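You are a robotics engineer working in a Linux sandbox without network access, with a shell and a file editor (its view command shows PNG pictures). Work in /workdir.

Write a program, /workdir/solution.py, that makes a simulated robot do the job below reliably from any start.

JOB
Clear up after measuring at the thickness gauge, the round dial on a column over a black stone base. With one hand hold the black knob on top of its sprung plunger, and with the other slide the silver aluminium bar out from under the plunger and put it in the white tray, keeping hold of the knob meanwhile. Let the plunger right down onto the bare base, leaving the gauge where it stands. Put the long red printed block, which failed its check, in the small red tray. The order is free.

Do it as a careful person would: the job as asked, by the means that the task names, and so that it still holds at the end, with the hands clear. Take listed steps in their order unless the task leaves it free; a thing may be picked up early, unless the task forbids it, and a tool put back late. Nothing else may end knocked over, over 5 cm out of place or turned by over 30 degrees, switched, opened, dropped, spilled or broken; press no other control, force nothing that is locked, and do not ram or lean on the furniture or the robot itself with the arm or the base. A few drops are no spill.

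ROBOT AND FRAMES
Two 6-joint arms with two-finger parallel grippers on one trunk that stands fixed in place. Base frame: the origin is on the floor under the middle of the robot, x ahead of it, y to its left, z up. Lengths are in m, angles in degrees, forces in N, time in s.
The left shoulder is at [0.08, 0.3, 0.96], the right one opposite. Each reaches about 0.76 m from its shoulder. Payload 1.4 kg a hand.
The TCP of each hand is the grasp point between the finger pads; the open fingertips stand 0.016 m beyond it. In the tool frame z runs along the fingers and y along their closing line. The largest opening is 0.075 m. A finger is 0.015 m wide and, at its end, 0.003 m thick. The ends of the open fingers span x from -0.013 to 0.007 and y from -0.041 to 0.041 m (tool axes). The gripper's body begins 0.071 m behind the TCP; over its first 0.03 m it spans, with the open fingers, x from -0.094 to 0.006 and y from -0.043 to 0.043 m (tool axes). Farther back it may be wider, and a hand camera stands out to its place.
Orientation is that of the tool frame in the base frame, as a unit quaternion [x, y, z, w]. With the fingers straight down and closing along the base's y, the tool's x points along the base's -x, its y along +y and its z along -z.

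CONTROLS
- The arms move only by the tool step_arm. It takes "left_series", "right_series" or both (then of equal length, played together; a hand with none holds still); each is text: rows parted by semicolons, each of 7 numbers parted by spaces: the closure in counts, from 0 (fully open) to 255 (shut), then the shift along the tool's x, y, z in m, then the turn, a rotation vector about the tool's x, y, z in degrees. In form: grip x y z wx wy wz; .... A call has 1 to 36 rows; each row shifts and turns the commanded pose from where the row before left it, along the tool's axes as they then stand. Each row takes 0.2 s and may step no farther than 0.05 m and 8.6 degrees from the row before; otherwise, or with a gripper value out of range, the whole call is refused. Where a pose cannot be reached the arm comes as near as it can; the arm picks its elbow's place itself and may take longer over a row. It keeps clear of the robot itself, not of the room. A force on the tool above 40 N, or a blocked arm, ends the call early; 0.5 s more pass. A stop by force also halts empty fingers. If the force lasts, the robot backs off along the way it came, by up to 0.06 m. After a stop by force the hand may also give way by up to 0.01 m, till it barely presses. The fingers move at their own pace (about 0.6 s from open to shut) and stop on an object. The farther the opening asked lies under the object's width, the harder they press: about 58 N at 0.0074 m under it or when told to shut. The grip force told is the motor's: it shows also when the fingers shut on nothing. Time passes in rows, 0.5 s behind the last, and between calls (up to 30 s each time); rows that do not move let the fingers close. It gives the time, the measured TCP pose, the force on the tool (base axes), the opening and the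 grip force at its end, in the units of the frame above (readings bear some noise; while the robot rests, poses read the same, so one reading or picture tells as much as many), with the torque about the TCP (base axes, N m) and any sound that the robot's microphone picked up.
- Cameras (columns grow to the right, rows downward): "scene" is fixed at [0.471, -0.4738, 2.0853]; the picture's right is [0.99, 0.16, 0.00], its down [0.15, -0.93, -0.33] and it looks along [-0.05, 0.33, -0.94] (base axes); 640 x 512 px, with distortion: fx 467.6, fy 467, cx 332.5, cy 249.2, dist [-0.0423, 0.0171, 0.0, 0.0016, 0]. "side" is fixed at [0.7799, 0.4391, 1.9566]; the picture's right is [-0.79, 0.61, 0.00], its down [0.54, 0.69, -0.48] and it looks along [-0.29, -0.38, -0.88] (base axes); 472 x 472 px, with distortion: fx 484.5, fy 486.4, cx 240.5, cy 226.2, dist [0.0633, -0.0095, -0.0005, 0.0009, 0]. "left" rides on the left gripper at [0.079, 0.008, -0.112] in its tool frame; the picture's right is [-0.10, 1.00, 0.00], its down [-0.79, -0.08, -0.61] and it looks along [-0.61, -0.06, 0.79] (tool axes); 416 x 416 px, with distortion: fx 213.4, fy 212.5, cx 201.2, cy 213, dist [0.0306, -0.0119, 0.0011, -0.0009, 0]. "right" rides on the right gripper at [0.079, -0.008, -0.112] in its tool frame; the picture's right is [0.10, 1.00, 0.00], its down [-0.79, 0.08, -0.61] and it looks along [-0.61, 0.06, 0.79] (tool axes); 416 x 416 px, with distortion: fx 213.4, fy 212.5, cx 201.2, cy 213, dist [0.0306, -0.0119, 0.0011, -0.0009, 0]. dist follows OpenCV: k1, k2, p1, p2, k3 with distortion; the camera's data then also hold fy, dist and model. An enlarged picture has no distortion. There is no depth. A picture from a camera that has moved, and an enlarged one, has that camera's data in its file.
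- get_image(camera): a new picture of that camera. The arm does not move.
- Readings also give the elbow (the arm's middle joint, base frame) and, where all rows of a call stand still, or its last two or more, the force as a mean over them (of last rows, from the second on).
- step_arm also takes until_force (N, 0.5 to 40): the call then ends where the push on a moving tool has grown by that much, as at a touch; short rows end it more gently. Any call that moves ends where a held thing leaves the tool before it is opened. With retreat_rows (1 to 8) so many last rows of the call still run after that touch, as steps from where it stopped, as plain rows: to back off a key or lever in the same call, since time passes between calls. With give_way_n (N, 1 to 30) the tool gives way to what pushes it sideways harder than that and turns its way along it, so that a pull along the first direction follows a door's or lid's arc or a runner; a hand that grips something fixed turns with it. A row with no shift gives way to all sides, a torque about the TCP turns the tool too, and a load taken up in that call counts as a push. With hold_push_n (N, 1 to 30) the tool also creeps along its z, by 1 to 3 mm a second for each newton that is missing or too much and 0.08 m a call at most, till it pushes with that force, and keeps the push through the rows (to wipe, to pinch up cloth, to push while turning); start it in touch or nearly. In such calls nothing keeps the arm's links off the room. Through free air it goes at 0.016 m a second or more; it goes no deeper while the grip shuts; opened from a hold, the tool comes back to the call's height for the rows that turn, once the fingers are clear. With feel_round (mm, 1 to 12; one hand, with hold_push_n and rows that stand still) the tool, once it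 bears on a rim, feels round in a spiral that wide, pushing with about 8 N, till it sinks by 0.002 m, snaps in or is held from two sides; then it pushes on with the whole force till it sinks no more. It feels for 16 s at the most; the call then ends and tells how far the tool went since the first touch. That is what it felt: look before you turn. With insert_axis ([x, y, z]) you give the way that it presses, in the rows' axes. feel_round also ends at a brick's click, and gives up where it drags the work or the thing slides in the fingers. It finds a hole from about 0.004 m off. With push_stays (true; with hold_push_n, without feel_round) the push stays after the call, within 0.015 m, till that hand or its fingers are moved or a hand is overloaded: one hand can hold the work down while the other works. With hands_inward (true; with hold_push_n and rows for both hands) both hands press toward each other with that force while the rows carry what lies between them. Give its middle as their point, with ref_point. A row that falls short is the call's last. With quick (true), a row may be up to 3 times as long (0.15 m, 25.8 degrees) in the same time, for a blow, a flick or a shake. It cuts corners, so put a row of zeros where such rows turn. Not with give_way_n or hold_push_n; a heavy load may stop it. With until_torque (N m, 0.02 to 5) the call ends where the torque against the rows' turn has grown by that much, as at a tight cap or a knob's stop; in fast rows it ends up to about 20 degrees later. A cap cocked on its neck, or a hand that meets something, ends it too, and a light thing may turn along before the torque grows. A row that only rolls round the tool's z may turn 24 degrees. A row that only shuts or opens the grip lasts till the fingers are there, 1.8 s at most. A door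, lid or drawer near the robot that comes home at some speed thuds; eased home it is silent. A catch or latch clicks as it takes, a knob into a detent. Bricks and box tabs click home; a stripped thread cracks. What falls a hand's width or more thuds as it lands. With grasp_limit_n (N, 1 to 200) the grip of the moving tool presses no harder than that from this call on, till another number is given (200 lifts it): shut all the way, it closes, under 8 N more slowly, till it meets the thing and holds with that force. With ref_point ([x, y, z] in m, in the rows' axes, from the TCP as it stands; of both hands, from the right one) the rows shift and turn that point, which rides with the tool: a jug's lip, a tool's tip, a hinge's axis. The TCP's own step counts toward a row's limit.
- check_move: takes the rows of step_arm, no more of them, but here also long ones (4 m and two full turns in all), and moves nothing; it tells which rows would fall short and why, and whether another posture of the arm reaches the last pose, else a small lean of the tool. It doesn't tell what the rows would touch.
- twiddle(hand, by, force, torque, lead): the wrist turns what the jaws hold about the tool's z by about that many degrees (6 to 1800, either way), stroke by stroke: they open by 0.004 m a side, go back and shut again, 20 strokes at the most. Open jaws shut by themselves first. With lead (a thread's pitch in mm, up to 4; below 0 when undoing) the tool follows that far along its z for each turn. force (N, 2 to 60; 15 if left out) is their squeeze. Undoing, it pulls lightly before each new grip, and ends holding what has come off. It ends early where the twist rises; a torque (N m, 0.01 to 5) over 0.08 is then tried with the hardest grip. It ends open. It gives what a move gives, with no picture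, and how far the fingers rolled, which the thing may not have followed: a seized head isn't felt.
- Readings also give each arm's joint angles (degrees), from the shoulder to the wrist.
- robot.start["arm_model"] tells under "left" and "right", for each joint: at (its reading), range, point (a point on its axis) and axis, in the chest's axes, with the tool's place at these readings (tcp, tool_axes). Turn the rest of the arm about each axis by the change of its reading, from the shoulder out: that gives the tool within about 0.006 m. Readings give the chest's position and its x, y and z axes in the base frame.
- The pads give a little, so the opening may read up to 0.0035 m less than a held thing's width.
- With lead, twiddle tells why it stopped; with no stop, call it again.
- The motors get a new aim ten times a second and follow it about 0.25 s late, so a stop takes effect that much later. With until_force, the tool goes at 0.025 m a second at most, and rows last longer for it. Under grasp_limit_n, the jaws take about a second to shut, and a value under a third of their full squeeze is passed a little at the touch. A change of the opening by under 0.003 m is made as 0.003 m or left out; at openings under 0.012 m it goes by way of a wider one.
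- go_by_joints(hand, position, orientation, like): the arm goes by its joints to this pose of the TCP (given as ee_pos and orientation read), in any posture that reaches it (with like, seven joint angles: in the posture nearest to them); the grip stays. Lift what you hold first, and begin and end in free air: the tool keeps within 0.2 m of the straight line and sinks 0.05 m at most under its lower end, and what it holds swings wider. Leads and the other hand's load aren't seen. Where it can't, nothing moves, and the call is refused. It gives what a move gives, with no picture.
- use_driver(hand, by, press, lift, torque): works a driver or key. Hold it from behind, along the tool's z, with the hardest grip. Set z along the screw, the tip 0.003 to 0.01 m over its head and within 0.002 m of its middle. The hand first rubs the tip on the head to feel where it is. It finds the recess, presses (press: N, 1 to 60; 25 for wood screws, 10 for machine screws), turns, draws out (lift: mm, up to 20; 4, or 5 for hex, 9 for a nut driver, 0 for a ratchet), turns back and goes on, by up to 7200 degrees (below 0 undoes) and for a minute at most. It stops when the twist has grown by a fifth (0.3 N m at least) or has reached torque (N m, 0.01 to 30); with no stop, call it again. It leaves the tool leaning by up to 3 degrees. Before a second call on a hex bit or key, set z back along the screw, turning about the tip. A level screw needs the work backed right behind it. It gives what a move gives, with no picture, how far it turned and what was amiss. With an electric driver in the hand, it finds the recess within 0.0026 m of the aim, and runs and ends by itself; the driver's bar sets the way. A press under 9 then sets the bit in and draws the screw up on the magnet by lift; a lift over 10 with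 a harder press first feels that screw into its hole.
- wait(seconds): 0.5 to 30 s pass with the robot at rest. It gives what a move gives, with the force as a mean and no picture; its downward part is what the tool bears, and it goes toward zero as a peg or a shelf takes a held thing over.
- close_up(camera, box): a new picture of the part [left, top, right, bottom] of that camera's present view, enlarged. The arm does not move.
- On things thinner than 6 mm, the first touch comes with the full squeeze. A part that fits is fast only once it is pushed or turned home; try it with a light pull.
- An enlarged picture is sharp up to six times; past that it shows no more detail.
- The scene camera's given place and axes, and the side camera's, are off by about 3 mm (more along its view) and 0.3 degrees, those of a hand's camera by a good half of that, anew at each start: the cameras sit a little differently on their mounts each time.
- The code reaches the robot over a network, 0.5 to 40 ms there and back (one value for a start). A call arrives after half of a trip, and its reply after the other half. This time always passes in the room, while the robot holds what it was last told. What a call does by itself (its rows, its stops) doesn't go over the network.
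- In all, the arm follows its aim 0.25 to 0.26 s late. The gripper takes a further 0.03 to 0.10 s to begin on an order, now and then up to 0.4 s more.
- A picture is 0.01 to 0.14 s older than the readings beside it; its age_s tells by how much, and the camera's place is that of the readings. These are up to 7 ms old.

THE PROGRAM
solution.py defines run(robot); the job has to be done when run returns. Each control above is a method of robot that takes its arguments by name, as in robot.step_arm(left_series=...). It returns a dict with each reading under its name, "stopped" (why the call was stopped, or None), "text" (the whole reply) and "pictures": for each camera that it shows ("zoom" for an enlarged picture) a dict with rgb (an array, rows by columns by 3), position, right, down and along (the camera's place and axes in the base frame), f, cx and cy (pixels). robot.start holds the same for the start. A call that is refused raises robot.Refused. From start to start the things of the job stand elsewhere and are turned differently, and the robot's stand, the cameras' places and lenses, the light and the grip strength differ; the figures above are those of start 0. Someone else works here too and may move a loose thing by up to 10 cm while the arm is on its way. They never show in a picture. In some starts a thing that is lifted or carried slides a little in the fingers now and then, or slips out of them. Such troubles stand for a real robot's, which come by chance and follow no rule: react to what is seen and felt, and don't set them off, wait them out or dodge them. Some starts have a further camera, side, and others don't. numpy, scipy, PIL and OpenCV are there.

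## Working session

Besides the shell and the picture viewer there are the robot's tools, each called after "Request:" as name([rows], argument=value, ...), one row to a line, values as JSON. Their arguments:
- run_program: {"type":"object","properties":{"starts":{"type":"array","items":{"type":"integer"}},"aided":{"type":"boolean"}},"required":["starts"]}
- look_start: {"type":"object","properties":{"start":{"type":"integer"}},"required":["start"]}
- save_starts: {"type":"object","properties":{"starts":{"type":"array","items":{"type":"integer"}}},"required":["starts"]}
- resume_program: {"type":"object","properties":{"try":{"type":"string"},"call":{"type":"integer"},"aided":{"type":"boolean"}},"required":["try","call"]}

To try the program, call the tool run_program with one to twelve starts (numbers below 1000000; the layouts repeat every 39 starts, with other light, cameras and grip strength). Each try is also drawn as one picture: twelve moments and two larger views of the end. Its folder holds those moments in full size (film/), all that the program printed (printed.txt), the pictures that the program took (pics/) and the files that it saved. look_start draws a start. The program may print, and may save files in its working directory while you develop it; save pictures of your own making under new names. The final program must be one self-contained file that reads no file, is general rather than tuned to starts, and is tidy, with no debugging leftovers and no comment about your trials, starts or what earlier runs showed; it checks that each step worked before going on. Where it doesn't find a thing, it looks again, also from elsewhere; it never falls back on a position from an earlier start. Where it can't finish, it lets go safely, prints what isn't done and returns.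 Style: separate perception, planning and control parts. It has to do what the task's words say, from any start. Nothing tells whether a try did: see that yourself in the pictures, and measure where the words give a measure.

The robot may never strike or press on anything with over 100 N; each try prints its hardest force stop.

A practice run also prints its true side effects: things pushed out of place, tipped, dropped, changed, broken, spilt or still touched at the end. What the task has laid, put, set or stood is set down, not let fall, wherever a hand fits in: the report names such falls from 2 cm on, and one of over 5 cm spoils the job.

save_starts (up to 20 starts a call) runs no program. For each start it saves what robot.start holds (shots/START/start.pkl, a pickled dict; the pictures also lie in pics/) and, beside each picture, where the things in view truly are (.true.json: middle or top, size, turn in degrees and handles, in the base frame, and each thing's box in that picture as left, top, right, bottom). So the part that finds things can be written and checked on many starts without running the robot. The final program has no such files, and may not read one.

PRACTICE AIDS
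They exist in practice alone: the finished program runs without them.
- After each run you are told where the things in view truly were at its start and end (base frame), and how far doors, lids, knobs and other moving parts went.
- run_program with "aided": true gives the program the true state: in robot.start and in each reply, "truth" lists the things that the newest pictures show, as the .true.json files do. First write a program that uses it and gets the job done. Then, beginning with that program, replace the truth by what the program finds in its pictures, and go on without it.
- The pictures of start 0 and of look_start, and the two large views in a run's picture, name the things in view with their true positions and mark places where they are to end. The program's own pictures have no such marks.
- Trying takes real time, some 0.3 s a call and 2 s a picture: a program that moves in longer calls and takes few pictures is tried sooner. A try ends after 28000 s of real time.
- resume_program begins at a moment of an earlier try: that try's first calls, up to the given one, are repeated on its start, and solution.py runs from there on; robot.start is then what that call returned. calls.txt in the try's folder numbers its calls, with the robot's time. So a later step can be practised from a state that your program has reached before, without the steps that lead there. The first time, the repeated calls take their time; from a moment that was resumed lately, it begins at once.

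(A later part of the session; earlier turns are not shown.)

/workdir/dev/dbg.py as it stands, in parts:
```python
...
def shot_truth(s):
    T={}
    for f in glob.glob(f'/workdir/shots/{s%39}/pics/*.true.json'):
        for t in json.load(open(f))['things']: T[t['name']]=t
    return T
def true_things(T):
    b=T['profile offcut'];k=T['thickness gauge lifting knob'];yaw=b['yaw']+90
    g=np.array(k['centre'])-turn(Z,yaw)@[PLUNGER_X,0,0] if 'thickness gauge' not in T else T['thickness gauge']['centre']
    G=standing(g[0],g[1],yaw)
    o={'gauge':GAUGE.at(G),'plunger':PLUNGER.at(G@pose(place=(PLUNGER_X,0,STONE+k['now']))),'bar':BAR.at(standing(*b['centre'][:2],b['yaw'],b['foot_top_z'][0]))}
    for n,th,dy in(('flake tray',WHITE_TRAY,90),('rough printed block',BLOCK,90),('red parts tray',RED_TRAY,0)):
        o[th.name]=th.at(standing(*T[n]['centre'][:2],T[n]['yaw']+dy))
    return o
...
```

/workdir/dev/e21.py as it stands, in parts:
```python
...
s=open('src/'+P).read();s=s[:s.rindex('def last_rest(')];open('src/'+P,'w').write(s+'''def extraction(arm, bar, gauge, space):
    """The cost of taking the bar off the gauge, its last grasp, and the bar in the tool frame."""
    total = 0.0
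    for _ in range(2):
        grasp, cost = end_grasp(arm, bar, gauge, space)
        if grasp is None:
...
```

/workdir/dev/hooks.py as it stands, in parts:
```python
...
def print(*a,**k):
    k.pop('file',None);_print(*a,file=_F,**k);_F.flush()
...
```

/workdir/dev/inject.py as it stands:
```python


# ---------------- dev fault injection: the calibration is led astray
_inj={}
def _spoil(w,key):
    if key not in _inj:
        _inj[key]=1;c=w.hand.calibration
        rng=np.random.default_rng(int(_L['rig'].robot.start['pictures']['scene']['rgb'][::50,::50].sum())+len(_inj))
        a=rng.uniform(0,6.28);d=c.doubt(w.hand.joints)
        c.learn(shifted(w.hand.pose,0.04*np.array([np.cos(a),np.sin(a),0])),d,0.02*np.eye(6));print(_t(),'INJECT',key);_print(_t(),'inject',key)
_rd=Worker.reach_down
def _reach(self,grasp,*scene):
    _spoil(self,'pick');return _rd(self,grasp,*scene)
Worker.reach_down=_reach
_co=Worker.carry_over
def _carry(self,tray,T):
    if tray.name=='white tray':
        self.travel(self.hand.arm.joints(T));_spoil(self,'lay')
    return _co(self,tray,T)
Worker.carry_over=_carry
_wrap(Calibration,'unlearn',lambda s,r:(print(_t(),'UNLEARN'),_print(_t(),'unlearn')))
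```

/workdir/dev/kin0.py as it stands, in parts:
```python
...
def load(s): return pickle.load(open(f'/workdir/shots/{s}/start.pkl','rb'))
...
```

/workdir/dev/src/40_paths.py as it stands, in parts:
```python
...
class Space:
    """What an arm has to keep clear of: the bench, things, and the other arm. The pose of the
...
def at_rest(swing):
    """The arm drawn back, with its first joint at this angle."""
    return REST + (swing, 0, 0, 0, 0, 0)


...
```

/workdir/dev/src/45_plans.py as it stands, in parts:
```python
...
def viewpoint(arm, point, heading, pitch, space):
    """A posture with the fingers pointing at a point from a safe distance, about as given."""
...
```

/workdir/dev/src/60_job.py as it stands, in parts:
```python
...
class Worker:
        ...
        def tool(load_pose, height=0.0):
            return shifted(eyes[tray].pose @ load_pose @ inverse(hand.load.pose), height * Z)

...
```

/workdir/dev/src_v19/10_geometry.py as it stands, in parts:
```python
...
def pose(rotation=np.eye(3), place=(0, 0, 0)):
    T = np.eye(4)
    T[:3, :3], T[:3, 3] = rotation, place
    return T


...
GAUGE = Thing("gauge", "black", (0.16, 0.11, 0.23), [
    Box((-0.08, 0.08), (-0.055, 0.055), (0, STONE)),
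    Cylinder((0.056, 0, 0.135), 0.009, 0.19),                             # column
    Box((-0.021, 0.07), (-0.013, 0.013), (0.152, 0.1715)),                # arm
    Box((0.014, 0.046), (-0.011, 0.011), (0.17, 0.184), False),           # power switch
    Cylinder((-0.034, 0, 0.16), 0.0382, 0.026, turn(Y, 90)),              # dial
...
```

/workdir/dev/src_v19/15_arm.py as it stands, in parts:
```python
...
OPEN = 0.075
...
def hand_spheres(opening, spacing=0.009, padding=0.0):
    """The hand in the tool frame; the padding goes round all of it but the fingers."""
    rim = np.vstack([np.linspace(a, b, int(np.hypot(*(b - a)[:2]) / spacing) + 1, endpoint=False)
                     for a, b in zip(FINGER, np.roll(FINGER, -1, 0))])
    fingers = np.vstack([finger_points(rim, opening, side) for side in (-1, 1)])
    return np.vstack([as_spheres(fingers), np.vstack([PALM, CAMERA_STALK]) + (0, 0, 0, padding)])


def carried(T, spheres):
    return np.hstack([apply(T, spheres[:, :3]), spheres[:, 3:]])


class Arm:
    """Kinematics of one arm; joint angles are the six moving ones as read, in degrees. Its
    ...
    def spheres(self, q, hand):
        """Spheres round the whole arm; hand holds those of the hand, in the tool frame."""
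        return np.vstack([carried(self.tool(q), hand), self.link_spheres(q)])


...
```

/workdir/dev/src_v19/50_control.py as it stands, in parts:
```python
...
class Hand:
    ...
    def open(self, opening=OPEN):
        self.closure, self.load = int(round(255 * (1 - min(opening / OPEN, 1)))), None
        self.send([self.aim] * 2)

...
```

Request:
run_program(starts=[556,595], aided=true)

```text
start 556: the program ran to its end; ended at 250 s after 173 calls; force stops 0; side effects: none; picture: runs/032_start556/film.png
truly, at the start (base frame, m): thickness gauge lifting knob middle [0.514, -0.33, 1.087], slid to 0.0195 (shut 0.0, open 0.04); profile offcut middle [0.525, -0.327, 0.91], turned -135.0 degrees; flake tray middle [0.774, -0.243, 0.88], turned -105.0 degrees; rough printed block middle [0.342, -0.53, 0.872], turned -74.0 degrees; red parts tray middle [0.387, -0.694, 0.873], turned 164.0 degrees; thickness gauge zero button middle [0.502, -0.319, 1.003], slid to -0.0 (shut 0.0, open 0.003); thickness gauge middle [0.537, -0.354, 0.975], turned -135.0 degrees; thickness gauge power switch middle [0.558, -0.374, 1.037], turned to -12.0 degrees (shut -12.0, open 12.0); assembly bench fittings drawer middle [0.69, -0.365, 0.745], slid to 0.0 (shut 0.0, open 0.33); printed knob middle [0.587, -0.615, 0.871], turned -135.0 degrees
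truly, at the end (base frame, m): thickness gauge lifting knob middle [0.514, -0.33, 1.087], slid to 0.0195 (shut 0.0, open 0.04); profile offcut middle [0.525, -0.327, 0.91], turned -135.0 degrees; flake tray middle [0.751, -0.244, 0.88], turned -115.0 degrees; rough printed block middle [0.388, -0.696, 0.876], turned -104.0 degrees; red parts tray middle [0.389, -0.695, 0.873], turned 163.0 degrees; thickness gauge zero button middle [0.502, -0.319, 1.003], slid to -0.0 (shut 0.0, open 0.003); thickness gauge power switch middle [0.558, -0.374, 1.037], turned to -12.0 degrees (shut -12.0, open 12.0); thickness gauge middle [0.537, -0.354, 0.975], turned -135.0 degrees; printed knob middle [0.587, -0.615, 0.871], turned -135.0 degrees; printed bracket middle [0.721, -0.481, 0.877], turned -135.0 degrees; assembly bench fittings drawer middle [0.69, -0.365, 0.745], slid to 0.0 (shut 0.0, open 0.33)
truly, parts that move: thickness gauge lifting knob slides from 0 (shut) to 40 (open) mm: 19.5 at the start, 19.5 to 19.5 on the way, 19.5 at the end; thickness gauge zero button slides from 0 (shut) to 3 (open) mm: -0 at the start, -0 to -0 on the way, -0 at the end; thickness gauge power switch turns from -12 (shut) to 12 (open) degrees: -12 at the start, -12 to -12 on the way, -12 at the end; assembly bench fittings drawer slides from 0 (shut) to 330 (open) mm: 0 at the start, 0 to 0 on the way, 0 at the end; assembly bench prints drawer slides from 0 (shut) to 330 (open) mm: 0 at the start, 0 to 0 on the way, 0 at the end; tag printer print button slides from 0 (shut) to 3 (open) mm: -0 at the start, -0 to -0 on the way, -0 at the end; tag printer power switch turns from -12 (shut) to 12 (open) degrees: -12 at the start, -12 to -12 on the way, -12 at the end; first printed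 roller bearing slides from 0 (shut) to 6 (open) mm: 0 at the start, 0 to 0 on the way, 0 at the end
 132.8 the left arm does not reach that far
 139.5 the left arm does not reach that far
 147.1 the left arm does not reach that far
 154.5 the left arm does not reach that far
 161.4 the left arm does not reach that far
 168.4 the left arm does not reach that far
 175.2 the left arm does not reach that far
 182.1 the left arm does not reach that far
 188.9 the left arm does not reach that far
 195.7 the left arm does not reach that far
NOT DONE putting the bar in the white tray the left arm does not reach that far

start 595: the program ran to its end; ended at 267 s after 103 calls; force stops 0; side effects: none; picture: runs/032_start595/film.png
truly, at the start (base frame, m): thickness gauge lifting knob middle [0.514, -0.33, 1.087], slid to 0.0195 (shut 0.0, open 0.04); profile offcut middle [0.525, -0.327, 0.91], turned -135.0 degrees; flake tray middle [0.774, -0.243, 0.88], turned -105.0 degrees; rough printed block middle [0.342, -0.53, 0.872], turned -74.0 degrees; red parts tray middle [0.387, -0.694, 0.873], turned 164.0 degrees; thickness gauge zero button middle [0.502, -0.319, 1.003], slid to -0.0 (shut 0.0, open 0.003); thickness gauge middle [0.537, -0.354, 0.975], turned -135.0 degrees; thickness gauge power switch middle [0.558, -0.374, 1.037], turned to -12.0 degrees (shut -12.0, open 12.0); assembly bench fittings drawer middle [0.69, -0.365, 0.745], slid to 0.0 (shut 0.0, open 0.33); printed knob middle [0.587, -0.615, 0.871], turned -135.0 degrees
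truly, at the end (base frame, m): thickness gauge lifting knob middle [0.514, -0.33, 1.087], slid to 0.0195 (shut 0.0, open 0.04); profile offcut middle [0.525, -0.327, 0.91], turned -135.0 degrees; flake tray middle [0.821, -0.215, 0.88], turned -105.0 degrees; rough printed block middle [0.388, -0.697, 0.876], turned -108.0 degrees; red parts tray middle [0.388, -0.695, 0.873], turned 164.0 degrees; thickness gauge zero button middle [0.502, -0.319, 1.003], slid to -0.0 (shut 0.0, open 0.003); thickness gauge power switch middle [0.558, -0.374, 1.037], turned to -12.0 degrees (shut -12.0, open 12.0); thickness gauge middle [0.537, -0.354, 0.975], turned -135.0 degrees; printed knob middle [0.587, -0.615, 0.871], turned -135.0 degrees
truly, parts that move: thickness gauge lifting knob slides from 0 (shut) to 40 (open) mm: 19.5 at the start, 19.5 to 19.5 on the way, 19.5 at the end; thickness gauge zero button slides from 0 (shut) to 3 (open) mm: -0 at the start, -0 to -0 on the way, -0 at the end; thickness gauge power switch turns from -12 (shut) to 12 (open) degrees: -12 at the start, -12 to -12 on the way, -12 at the end; assembly bench fittings drawer slides from 0 (shut) to 330 (open) mm: 0 at the start, 0 to 0 on the way, 0 at the end; assembly bench prints drawer slides from 0 (shut) to 330 (open) mm: 0 at the start, 0 to 0 on the way, 0 at the end; tag printer print button slides from 0 (shut) to 3 (open) mm: -0 at the start, -0 to -0 on the way, -0 at the end; tag printer power switch turns from -12 (shut) to 12 (open) degrees: -12 at the start, -12 to -12 on the way, -12 at the end; first printed roller bearing slides from 0 (shut) to 6 (open) mm: 0 at the start, 0 to 0 on the way, 0 at the end
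  93.2 the white tray is out of reach
  99.9 the white tray cannot be brought within reach
 118.6 the white tray cannot be brought within reach
 137.1 the white tray cannot be brought within reach
 156.3 the white tray cannot be brought within reach
 175.1 the white tray cannot be brought within reach
 193.4 the white tray cannot be brought within reach
 211.6 the white tray cannot be brought within reach
 229.9 the white tray cannot be brought within reach
 247.6 the white tray cannot be brought within reach
NOT DONE putting the bar in the white tray the white tray cannot be brought within reach
```

```bash
cd /workdir/dev; for s in 556 595; do echo == $s; awk '/spheres_at_knob/{f=1} f' ../runs/032_start$s/log.txt | grep -v "plan end\|recover\|choose_grip\|spheres_at" | cut -c1-190 | uniq | head -48; done
```

```text
== 556
  60.6 move_tray r white tray
  87.3    open r [] 75.1 0.1
  87.3 view r white tray
  91.7   look#26 r white tray 1 [0.64] [357] corr [ 3.4 -1.5  4.2] [-1.5  0.1  0.1] own [-0.3 -0.3  0.2]
  91.7 reach_down r white tray
  94.3    open r ['28.0'] 27.8 0.0
  96.0   look#27 r white tray 1 [0.86] [220] corr [ 0.7  1.4 -0.7] [ 0.2 -0.  -0.1] own [-0.1 -0.1  0.3]
  96.0 align r white tray
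  98.1    settle r 2 [ 0.6 -0.  -4.3] -> [ 0.7 -0.9 -0.9] 0.7
  98.1   look#28 r white tray 1 [0.86] [229] corr [-0.2 -0.5 -0.1] [-0.  -0.  -0.1] own [0.  0.1 0. ]
  98.1 descend r 
  99.2    creep r 1 len 6 off [0.4] F [5.5, 0.3, 0.2]
 100.3    creep r 1 len 6 off [1.1] F [-8.6, -1.3, -1.6]
 101.5    creep r 1 len 4 off [1.7] F [-12.0, -1.7, 1.1]
 103.3    settle r 1 [-0.8 -1.  -3.3] -> [ 0.5 -0.4 -1.6] 0.5
 103.3    creep r 2 len 8 off [0.8 0.7] F [6.7, 1.2, -0.5]
 103.3 take r white tray
 105.3    grip r (40,) 2.2 34.6
 105.3 lift_tray_to r 
 121.8    creep r 2 len 13 off [2.4 1.4] F [-3.7, 1.8, 0.8]
 122.9    open r ['20.0'] 20.0 0.0
 122.9 rise_from r white tray
 125.0    creep r 2 len 12 off [1.4 1.9] F [0.8, -0.8, -3.1]
 125.0 depart r 
 126.4   look#29 r white tray 1 [0.72] [291] corr [ 0.5  0.1 -1.2] [ 0.1 -0.3  0.1] own [ 0.1  0.1 -0.2]
 126.4 park r 
 131.6 hold_knob l 
 132.8    open l [] 75.1 0.2
 132.8 view l gauge,plunger,bar
 132.8 SETBACK the left arm does not reach that far
 132.8 park r 
 133.8 locate r white tray
 133.8   examine#30 scene white tray 0.88 [ 0.498 -0.564  0.88 ] -49 [0.88]
 133.8   examine#31 side white tray 0.86 [ 0.491 -0.562  0.88 ] -49 [0.86]
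 133.8 locate l gauge
 133.8   examine#32 scene gauge 0.71 [ 0.544 -0.355  0.975] -45 [0.71 0.78 0.7 ]
 133.8   examine#33 side gauge 0.70 [ 0.537 -0.357  0.975] -45 [0.7  0.81 0.66]
 133.8 hold_knob l 
 139.5    open l [] 75.1 0.1
 139.5 view l gauge,plunger,bar
 139.5 SETBACK the left arm does not reach that far
 139.5 park r 
 140.5 locate r white tray
 140.5   examine#34 scene white tray 0.88 [ 0.498 -0.564  0.88 ] -49 [0.88]
 140.5   examine#35 side white tray 0.86 [ 0.491 -0.562  0.88 ] -49 [0.86]
 140.5 locate l gauge
 140.5   examine#36 scene gauge 0.72 [ 0.544 -0.355  0.975] -45 [0.72 0.78 0.7 ]
 140.5   examine#37 side gauge 0.70 [ 0.537 -0.357  0.975] -45 [0.7  0.81 0.66]
== 595
  58.2 move_tray r white tray
  88.3    open r [] 75.0 0.1
  88.3 view r white tray
  93.2   look#25 r white tray 1 [0.55] [206] corr [-30.  -13.3   0.8] [-2.6  0.1 -3.6] own [2.5 1.  0.1]
  93.2 SETBACK the white tray is out of reach
  93.2 park r 
  99.9 locate r white tray
  99.9   examine#26 scene white tray 0.76 [ 0.823 -0.22   0.88 ] -15 [0.76]
  99.9   examine#27 side white tray 0.80 [ 0.822 -0.215  0.88 ] -15 [0.8]
  99.9 locate l gauge
  99.9   examine#28 scene gauge 0.72 [ 0.539 -0.359  0.975] -45 [0.72 0.57 0.75]
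  99.9   examine#29 side gauge 0.71 [ 0.54  -0.352  0.975] -45 [0.71 0.72 0.68]
  99.9 SETBACK the white tray cannot be brought within reach
  99.9 park r 
 118.6 locate r white tray
 118.6   examine#30 scene white tray 0.78 [ 0.823 -0.22   0.88 ] -15 [0.78]
 118.6   examine#31 side white tray 0.80 [ 0.822 -0.215  0.88 ] -15 [0.8]
 118.6 locate l gauge
 118.6   examine#32 scene gauge 0.71 [ 0.539 -0.359  0.975] -45 [0.71 0.54 0.75]
 118.6   examine#33 side gauge 0.71 [ 0.54  -0.352  0.975] -45 [0.71 0.72 0.69]
 118.6 SETBACK the white tray cannot be brought within reach
 118.6 park r 
 137.1 locate r white tray
 137.1   examine#34 scene white tray 0.78 [ 0.823 -0.22   0.88 ] -15 [0.78]
 137.1   examine#35 side white tray 0.80 [ 0.822 -0.215  0.88 ] -15 [0.8]
 137.1 locate l gauge
 137.1   examine#36 scene gauge 0.71 [ 0.539 -0.359  0.975] -45 [0.71 0.56 0.75]
 137.1   examine#37 side gauge 0.71 [ 0.54  -0.352  0.975] -45 [0.71 0.72 0.69]
 137.1 SETBACK the white tray cannot be brought within reach
 137.1 park r 
 156.3 locate r white tray
 156.3   examine#38 scene white tray 0.78 [ 0.823 -0.22   0.88 ] -15 [0.78]
 156.3   examine#39 side white tray 0.80 [ 0.822 -0.215  0.88 ] -15 [0.8]
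 156.3 locate l gauge
 156.3   examine#40 scene gauge 0.71 [ 0.539 -0.359  0.975] -45 [0.71 0.58 0.76]
 156.3   examine#41 side gauge 0.71 [ 0.54  -0.352  0.975] -45 [0.71 0.72 0.69]
 156.3 SETBACK the white tray cannot be brought within reach
 156.3 park r 
 175.1 locate r white tray
 175.1   examine#42 scene white tray 0.78 [ 0.823 -0.22   0.88 ] -15 [0.78]
 175.1   examine#43 side white tray 0.80 [ 0.822 -0.215  0.88 ] -15 [0.8]
 175.1 locate l gauge
 175.1   examine#44 scene gauge 0.71 [ 0.539 -0.359  0.975] -45 [0.71 0.57 0.75]
 175.1   examine#45 side gauge 0.71 [ 0.54  -0.352  0.975] -45 [0.71 0.71 0.68]
 175.1 SETBACK the white tray cannot be brought within reach
 175.1 park r 
 193.4 locate r white tray
 193.4   examine#46 scene white tray 0.78 [ 0.823 -0.22   0.88 ] -15 [0.78]
```

```bash
cd /workdir/dev; export OMP_NUM_THREADS=1; cat > /tmp/v.py <<'EOF'
from dbg import *
L,P=Arm('left'),Arm('right')
o=true_things(shot_truth(10));o.pop('block');g=o['gauge'];bench=g.pose@pose(place=-GAUGE.size[0]/2*X)
for sw in(0,-15,-30):
    S=Space(list(o.values()),bench,P.spheres(at_rest(sw),hand_spheres(0.02)))
    q=viewpoint(L,g.middle+0.02*Z,-54,42,S);print(sw,q)
print(P.tool(at_rest(0))[:3,3],(lambda s:(s[:,2]-s[:,3]).min())(carried(P.tool(at_rest(0)),hand_spheres(OPEN))))
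EOF
PYTHONPATH=.:$PYTHONPATH python /tmp/v.py; sed -n '/^class Freedoms/,$p' src/20_picture.py
```

```text
0 None
-15 [53.8369 44.6144 50.5224 16.8632 89.8488 -0.0611]
-30 [53.8369 44.6144 50.5224 16.8632 89.8488 -0.0611]
[ 0.343  -0.3     1.0233] 1.0064606320626908
class Freedoms:
    """Ways in which some of the fitted things may move together. Each row of twists is a
    shift (m) and a rotation vector (degrees) about the pivot, as large as is to be expected."""

    def __init__(self, members, pivot, twists):
        self.members, self.pivot, self.twists = list(members), np.asarray(pivot), np.atleast_2d(twists)

    def motion(self, amounts):
        twist = amounts @ self.twists
        rotation = turn(twist[3:], 1)
        return pose(rotation, self.pivot - rotation @ self.pivot + twist[:3])

    def velocities(self, points):
        return self.twists[:, :3] + np.cross(np.radians(self.twists[:, 3:]), (points - self.pivot)[:, None])


def sliding(members, pivot, spread, spread_yaw):
    """The freedoms of things that lie on a level surface."""
    return Freedoms(members, pivot, np.diag([spread, spread, 0, 0, 0, spread_yaw])[[0, 1, 5]])


def floating(members, pivot, spread, spread_turn):
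    return Freedoms(members, pivot, np.diag([spread] * 3 + [spread_turn] * 3))


class Fit:
    """Moves things within their freedoms until their edges lie on those of a picture.
    Afterwards .things holds them as found, .seen how many points of each one's edges are in
    view, and .support which share of these the picture bears out."""

    def __init__(self, picture, things, freedoms, blockers=()):
        self.picture, self.start, self.freedoms, self.blockers = picture, things, freedoms, list(blockers)
        ends = np.cumsum([0] + [len(group.twists) for group in freedoms])
        self.slices = [slice(a, b) for a, b in zip(ends, ends[1:])]
        self.amounts, self.certainty = np.zeros(ends[-1]), np.eye(ends[-1])
        self.things, self.score = things, 0.0
        self.support, self.seen = np.zeros(len(things)), np.zeros(len(things), int)

    def placed(self, amounts):
        poses = [thing.pose for thing in self.start]
        for group, part in zip(self.freedoms, self.slices):
            motion = group.motion(amounts[part])
            for k in group.members:
                poses[k] = motion @ poses[k]
        return [thing.at(T) for thing, T in zip(self.start, poses)]

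    def linearised(self, amounts, spacing):
        """Visible edge points: pixel, normal, owner, and the pixel's change with each amount."""
        picture, things = self.picture, self.placed(amounts)
        parts = [thing.edges(picture.eye, spacing * max(picture.depth(thing.middle), 0.08) / picture.f)
                 for thing in things]
        points, directions = (np.vstack(column) for column in zip(*parts))
        owner = np.repeat(np.arange(len(things)), [len(part[0]) for part in parts])
        uv = picture.project(points)
        tangents = (picture.project(points + 1e-4 * directions) - uv) * (picture.depth(points) / picture.f)[:, None]
        length = np.linalg.norm(tangents, axis=1)
        keep = picture.shows(points) & (np.diff(np.cumsum(np.minimum(length / 0.5e-4, 1)) // 1, prepend=0) > 0)
        for thing in things + self.blockers:
            keep[keep] = ~thing.hides(picture.eye, points[keep])
        points, uv, owner = points[keep], uv[keep], owner[keep]
        normals = (tangents[keep] / length[keep, None])[:, ::-1] * (1, -1)
        change = np.zeros((len(uv), 2, len(amounts)))
        for group, part in zip(self.freedoms, self.slices):
            own = np.isin(owner, group.members)
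            nudged = picture.project(points[own, None] + 0.01 * group.velocities(points[own]))
            change[own, :, part] = (nudged - uv[own, None]).transpose(0, 2, 1) / 0.01
        return uv, normals, owner, change

    def guesses(self, count):
        """The best few amounts from a random search that narrows over ever sharper edges."""
        uv, normals, _, change = self.linearised(self.amounts, 7)
        if len(uv) < 10:
            return []
        random = np.random.default_rng(0)
        pick = random.permutation(len(uv))[:220]
        uv, normals, change = uv[pick], normals[pick], change[pick]
        doubled = np.stack([normals[:, 0] ** 2 - normals[:, 1] ** 2, 2 * normals[:, 0] * normals[:, 1]], 1)
        across = np.einsum("ni,nik->nk", normals, change)
        stiffness, ways = np.linalg.eigh(across.T @ across / len(uv))
        pixels = np.sqrt(np.maximum(stiffness, 1e-9))
        flat = change.reshape(-1, len(self.amounts)).T.astype(np.float32)

        def rate(amounts, blur):
            at = uv.astype(np.float32) + (amounts.astype(np.float32) @ flat).reshape(len(amounts), -1, 2)
            value = np.einsum("mni,ni->m", sample(self.picture.edge_field(blur), at), doubled) / len(uv)
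            return value - 0.004 * (amounts ** 2).sum(1)

        def best(amounts, blur, most):
            order = amounts[np.argsort(-rate(amounts, blur))[:1500]]
            kept = []
            while len(order) and len(kept) < most:
                kept.append(order[0])
                order = order[np.linalg.norm((order - order[0]) @ ways * pixels, axis=1) > blur]
            return np.array(kept)

        blurs = [blur for blur in (8, 5, 3, 2, 1.5) if blur <= max(pixels.max() / 2, 2)]
        kept = best(1.3 * random.standard_normal((8000, len(self.amounts))), blurs[0], 80)
        for blur, most in zip(np.repeat(blurs, 2), itertools.chain((60, 40, 30), itertools.repeat(20))):
            steps = random.standard_normal((4000, len(self.amounts))) * np.minimum(0.6 * blur / pixels, 0.6)
            kept = best(np.vstack([kept, kept[np.arange(4000) % len(kept)] + steps @ ways.T]), blur, most)
        return kept[:count]

    def refined(self, amounts, widths):
        """A copy whose edges are drawn onto the picture's, counting those within a narrowing width."""
        result = Fit(self.picture, self.start, self.freedoms, self.blockers)
        for width in widths:
            uv, normals, owner, change = self.linearised(amounts, 4)
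            if len(uv) < 10:
                return result
            offsets, strength = self.picture.edges_across(uv, normals, np.ceil(3 * width + 1))
            across = np.einsum("ni,nik->nk", normals, change)
            step = np.zeros(len(amounts))
            for _ in range(4):
                near = strength * np.exp(-0.5 * ((offsets - (across @ step)[:, None]) / width) ** 2)
                total = near.sum(1)
                aim = (near * offsets).sum(1) / (total + 1e-9)
                weighted = across.T * (total / (total + 0.25)) * 0.1 / width ** 2
                certainty = weighted @ across + np.eye(len(step))
                step = np.linalg.solve(certainty, weighted @ aim - amounts)
            amounts = amounts + step
        found = near.max(1)
        result.amounts, result.certainty, result.things = amounts, certainty, self.placed(amounts)
        result.seen = np.bincount(owner, minlength=len(self.start))
        result.support = np.bincount(owner, found, len(self.start)) / np.maximum(result.seen, 1)
        result.score = found.sum() / (len(found) + 10) - 0.003 * amounts @ amounts - result.clash
        return result

    def solved(self, tries=5):
        results = [self.refined(guess, (3, 2, 1.3)) for guess in [self.amounts, *self.guesses(tries)]]
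        return self.refined(max(results, key=lambda result: result.score).amounts, (1.3, 1.0, 1.0))

    @property
    def clash(self):
        """What is taken off the support because things would pass through the walls of trays."""
        return max(overlap(self.things, self.blockers) - 0.001, 0) / 0.015

    @property
    def evidence(self):
        """By how many edge points the first thing is borne out beyond what chance gives."""
        return (self.support[0] - self.clash - BY_CHANCE) * self.seen[0]


def likeliest(picture, guesses, freedom, blockers):
    """The best of the fits of one thing that start from several guesses."""
    return max((Fit(picture, [guess], [freedom], blockers).solved(3) for guess in guesses),
               key=lambda fit: fit.evidence)
```

```bash
cd /workdir/dev; export OMP_NUM_THREADS=1; cat > /tmp/am.py <<'EOF'
from dbg import *
import re
rows=[]
for d in sorted(glob.glob('/workdir/runs/0*')):
    n,s=map(int,re.findall(r'(\d+)_start(\d+)',d)[0])
    if n<14 or n in(24,25) or not os.path.exists(d+'/log.pkl'): continue
    F=pickle.load(open(d+'/log.pkl','rb'))['fits']
    for line in open(d+'/log.txt'):
        m=re.match(r'\s*([\d.]+)\s+look#(\d+) (\w) (.+?) (\d) \[(.*?)\].*corr \[(.*?)\] \[(.*?)\] own \[(.*?)\]',line)
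        if not m or m[5]=='0': continue
        e=F[int(m[2])];corr=np.array(m[7].split(),float);spin=np.array(m[8].split(),float);own=np.array(m[9].split(),float)
        tw=np.array(e['fr'][-1][2])
        a=np.linalg.lstsq(tw.T,np.r_[corr/1e3,spin],rcond=None)[0]
        rows.append((np.sqrt(a@a+own@own),os.path.basename(d),m[1],m[4],m[6],corr,spin,own[-3:]))
print(len(rows),np.percentile([r[0] for r in rows],[50,90,99,99.5]))
for r in sorted(rows,key=lambda r:-r[0])[:25]: print('%.1f'%r[0],*r[1:])
EOF
PYTHONPATH=.:$PYTHONPATH timeout 560 python /tmp/am.py
```

```text
1570 [0.8817 1.9076 4.3365 5.061 ]
7.1 023_start794 40.8 red tray 0.51 [ 6.4 22.4 -0.1] [ 1.7 -0.8  3.7] [-0.6 -2.7 -3.4]
6.6 032_start595 93.2 white tray 0.55 [-30.  -13.3   0.8] [-2.6  0.1 -3.6] [2.5 1.  0.1]
6.2 018_start394 52.6 red tray 0.57 [ -2.2  -0.3 -14.3] [ 0.8  1.3 -0.7] [-0.9  1.2 -0. ]
6.0 014_start202 161.8 red tray,block 0.68 0.62 [ -2.7   2.2 -15.1] [ 0.9  1.4 -0.2] [-1.   0.2 -0.7]
5.6 016_start302 133.7 red tray 0.61 [-3.3  0.1 -8.9] [0.1 1.1 0. ] [-0.1  0.2 -0.2]
5.2 017_start300 132.1 red tray 0.67 [-1.6 -7.2 -1.1] [-0.7 -0.6 -2.2] [-0.1  0.6  4.7]
5.2 017_start299 209.8 block 0.75 [ 5.2 -3.1  6.6] [-4.8  5.3  0.1] [-1.4 -0.4  1.1]
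5.1 014_start155 32.7 block 0.79 [-10.8  17.4  -0.5] [0.2 0.4 2.8] [ 1.3 -2.  -0.8]
5.1 023_start794 99.0 gauge,plunger,bar 0.7  0.63 0.71 [  9.5 -16.6  -0.2] [ 0.3 -0.1 -3.8] [-1.   1.5  1.6]
4.9 014_start227 127.8 red tray,block 0.72 0.73 [-0.4 -0.1  1. ] [-0.2  0.   0.3] [ 0.1 -0.  -0.5]
4.9 015_start256 267.3 bar 0.41 [-3.7 -1.5 -2.4] [-0.1  2.4 -0.3] [-0.4  0.7  0.3]
4.7 014_start155 18.7 block 0.8 [  2.2 -27.5  -6.8] [-0.8  2.7 -4.6] [-0.3  1.7 -0.7]
4.6 017_start300 111.5 block 0.86 [-5.   4.8  2.6] [-0.5  1.   3.1] [ 0.7 -0.1 -3.3]
4.6 017_start299 72.2 block 0.67 [-2.  -4.9 13.6] [ 0.8 -1.6  0. ] [ 0.9  0.7 -0.1]
4.6 014_start227 155.9 red tray,block 0.47 0.67 [-0.9  1.7  0.8] [-0.1  0.  -0.7] [ 0.3 -0.6  1.4]
4.5 016_start299 221.8 red tray,block 0.67 0.51 [ 3.  -0.6  5.4] [-0.5 -1.2 -0.2] [-0.1 -0.   0.1]
4.3 016_start299 215.9 red tray,block 0.7  0.57 [-9.1  1.7 -8.6] [0.2 2.  0.4] [ 0.5 -0.1 -0.2]
4.1 017_start299 67.6 block 0.62 [-15.8  -2.7  -8.9] [ 3.1 -3.4  2.5] [ 0.8  0.3 -0.3]
4.1 015_start256 156.4 bar 0.53 [ 11.3 -12.8  -9.6] [-3.2  0.2 -2.6] [-0.6  0.8  1.9]
3.7 014_start227 102.4 red tray,block 0.84 0.6  [-1.7  0.5  0.2] [ 0.  -0.2 -0. ] [ 0.6 -0.2 -0. ]
3.7 014_start202 143.3 red tray 0.69 [-2.  -4.5  0.2] [-0.2 -0.1 -1.6] [0.2 0.5 3. ]
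3.6 017_start299 257.4 red tray,block 0.74 0.89 [ 2.3  1.  -4. ] [ 0.3  0.7 -0.9] [-0.5 -0.2  1.6]
3.6 015_start255 56.8 red tray 0.63 [-2.4  1.2  0. ] [0.1 1.  0. ] [ 0.4 -0.9  1.5]
3.3 018_start397 775.6 red tray 0.84 [-16.8  -5.2   0.1] [-0.2  0.4 -1.9] [ 1.5 -0.   0.3]
3.3 017_start302 266.2 white tray 0.43 [ 3.6 16.  -8.4] [1.5 0.1 1.8] [-0.6 -1.9  0.4]
```

```bash
cd /workdir/dev; ls; wc -l src/*; cat mk.sh; ls /workdir/runs | tail -20
```

```text
a3.py
a4.py
base.py
cal1.py
cal2.py
cal3.py
cal4.py
d1.py
d2.py
dbg.py
e1.py
e2.py
e20.py
e21.py
e3.py
e4.py
e5.py
e6.py
e7.py
e8.py
ed.py
em.py
f1.py
f2.py
f3.py
f4.py
final_v17.py
final_v18.py
fl.py
fl2.py
fv.py
g1.py
gb.py
herr.pkl
hooks.py
hp.py
ih.py
ih2.py
inject.py
inject_drop.py
inject_moved.py
kin0.py
lay.py
mk.sh
mont.py
o1
o2
p1.py
p2.py
p3.py
q1.py
q10.py
q11.py
q12.py
q13.py
q14.py
q15.py
q16.py
q2.py
q3.py
q4.py
q5.py
q6.py
q7.py
q8.py
q9.py
r1.py
r2.py
src
src_v10
src_v11
src_v12
src_v13
src_v14
src_v15
src_v16
src_v17
src_v18
src_v19
t1.py
tri.py
v1.py
v2.py
v3.py
v4.py
v5.py
v6.py
v7.py
x1.py
x2.py
zm.py
   381 src/10_geometry.py
   144 src/15_arm.py
   242 src/20_picture.py
   135 src/25_search.py
   307 src/30_eyes.py
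   185 src/40_paths.py
   411 src/45_plans.py
   179 src/50_control.py
   657 src/60_job.py
  2641 total
#!/bin/bash
cd /workdir/dev; if [ "$1" = final ]; then cat src/*.py > ../solution.py; elif [ "$1" = inject ]; then cat src/*.py hooks.py inject.py > ../solution.py; else cat src/*.py hooks.py > ../solution.py; fi; python -c "import ast;ast.parse(open('/workdir/solution.py').read())"; wc -l ../solution.py
024_start482
024_start496
025_start508
025_start512
025_start521
025_start535
026_start498
026_start537
027_start498
027_start537
028_start498
028_start537
029_start498
029_start576
030_start517
030_start556
031_start556
031_start595
032_start556
032_start595
```

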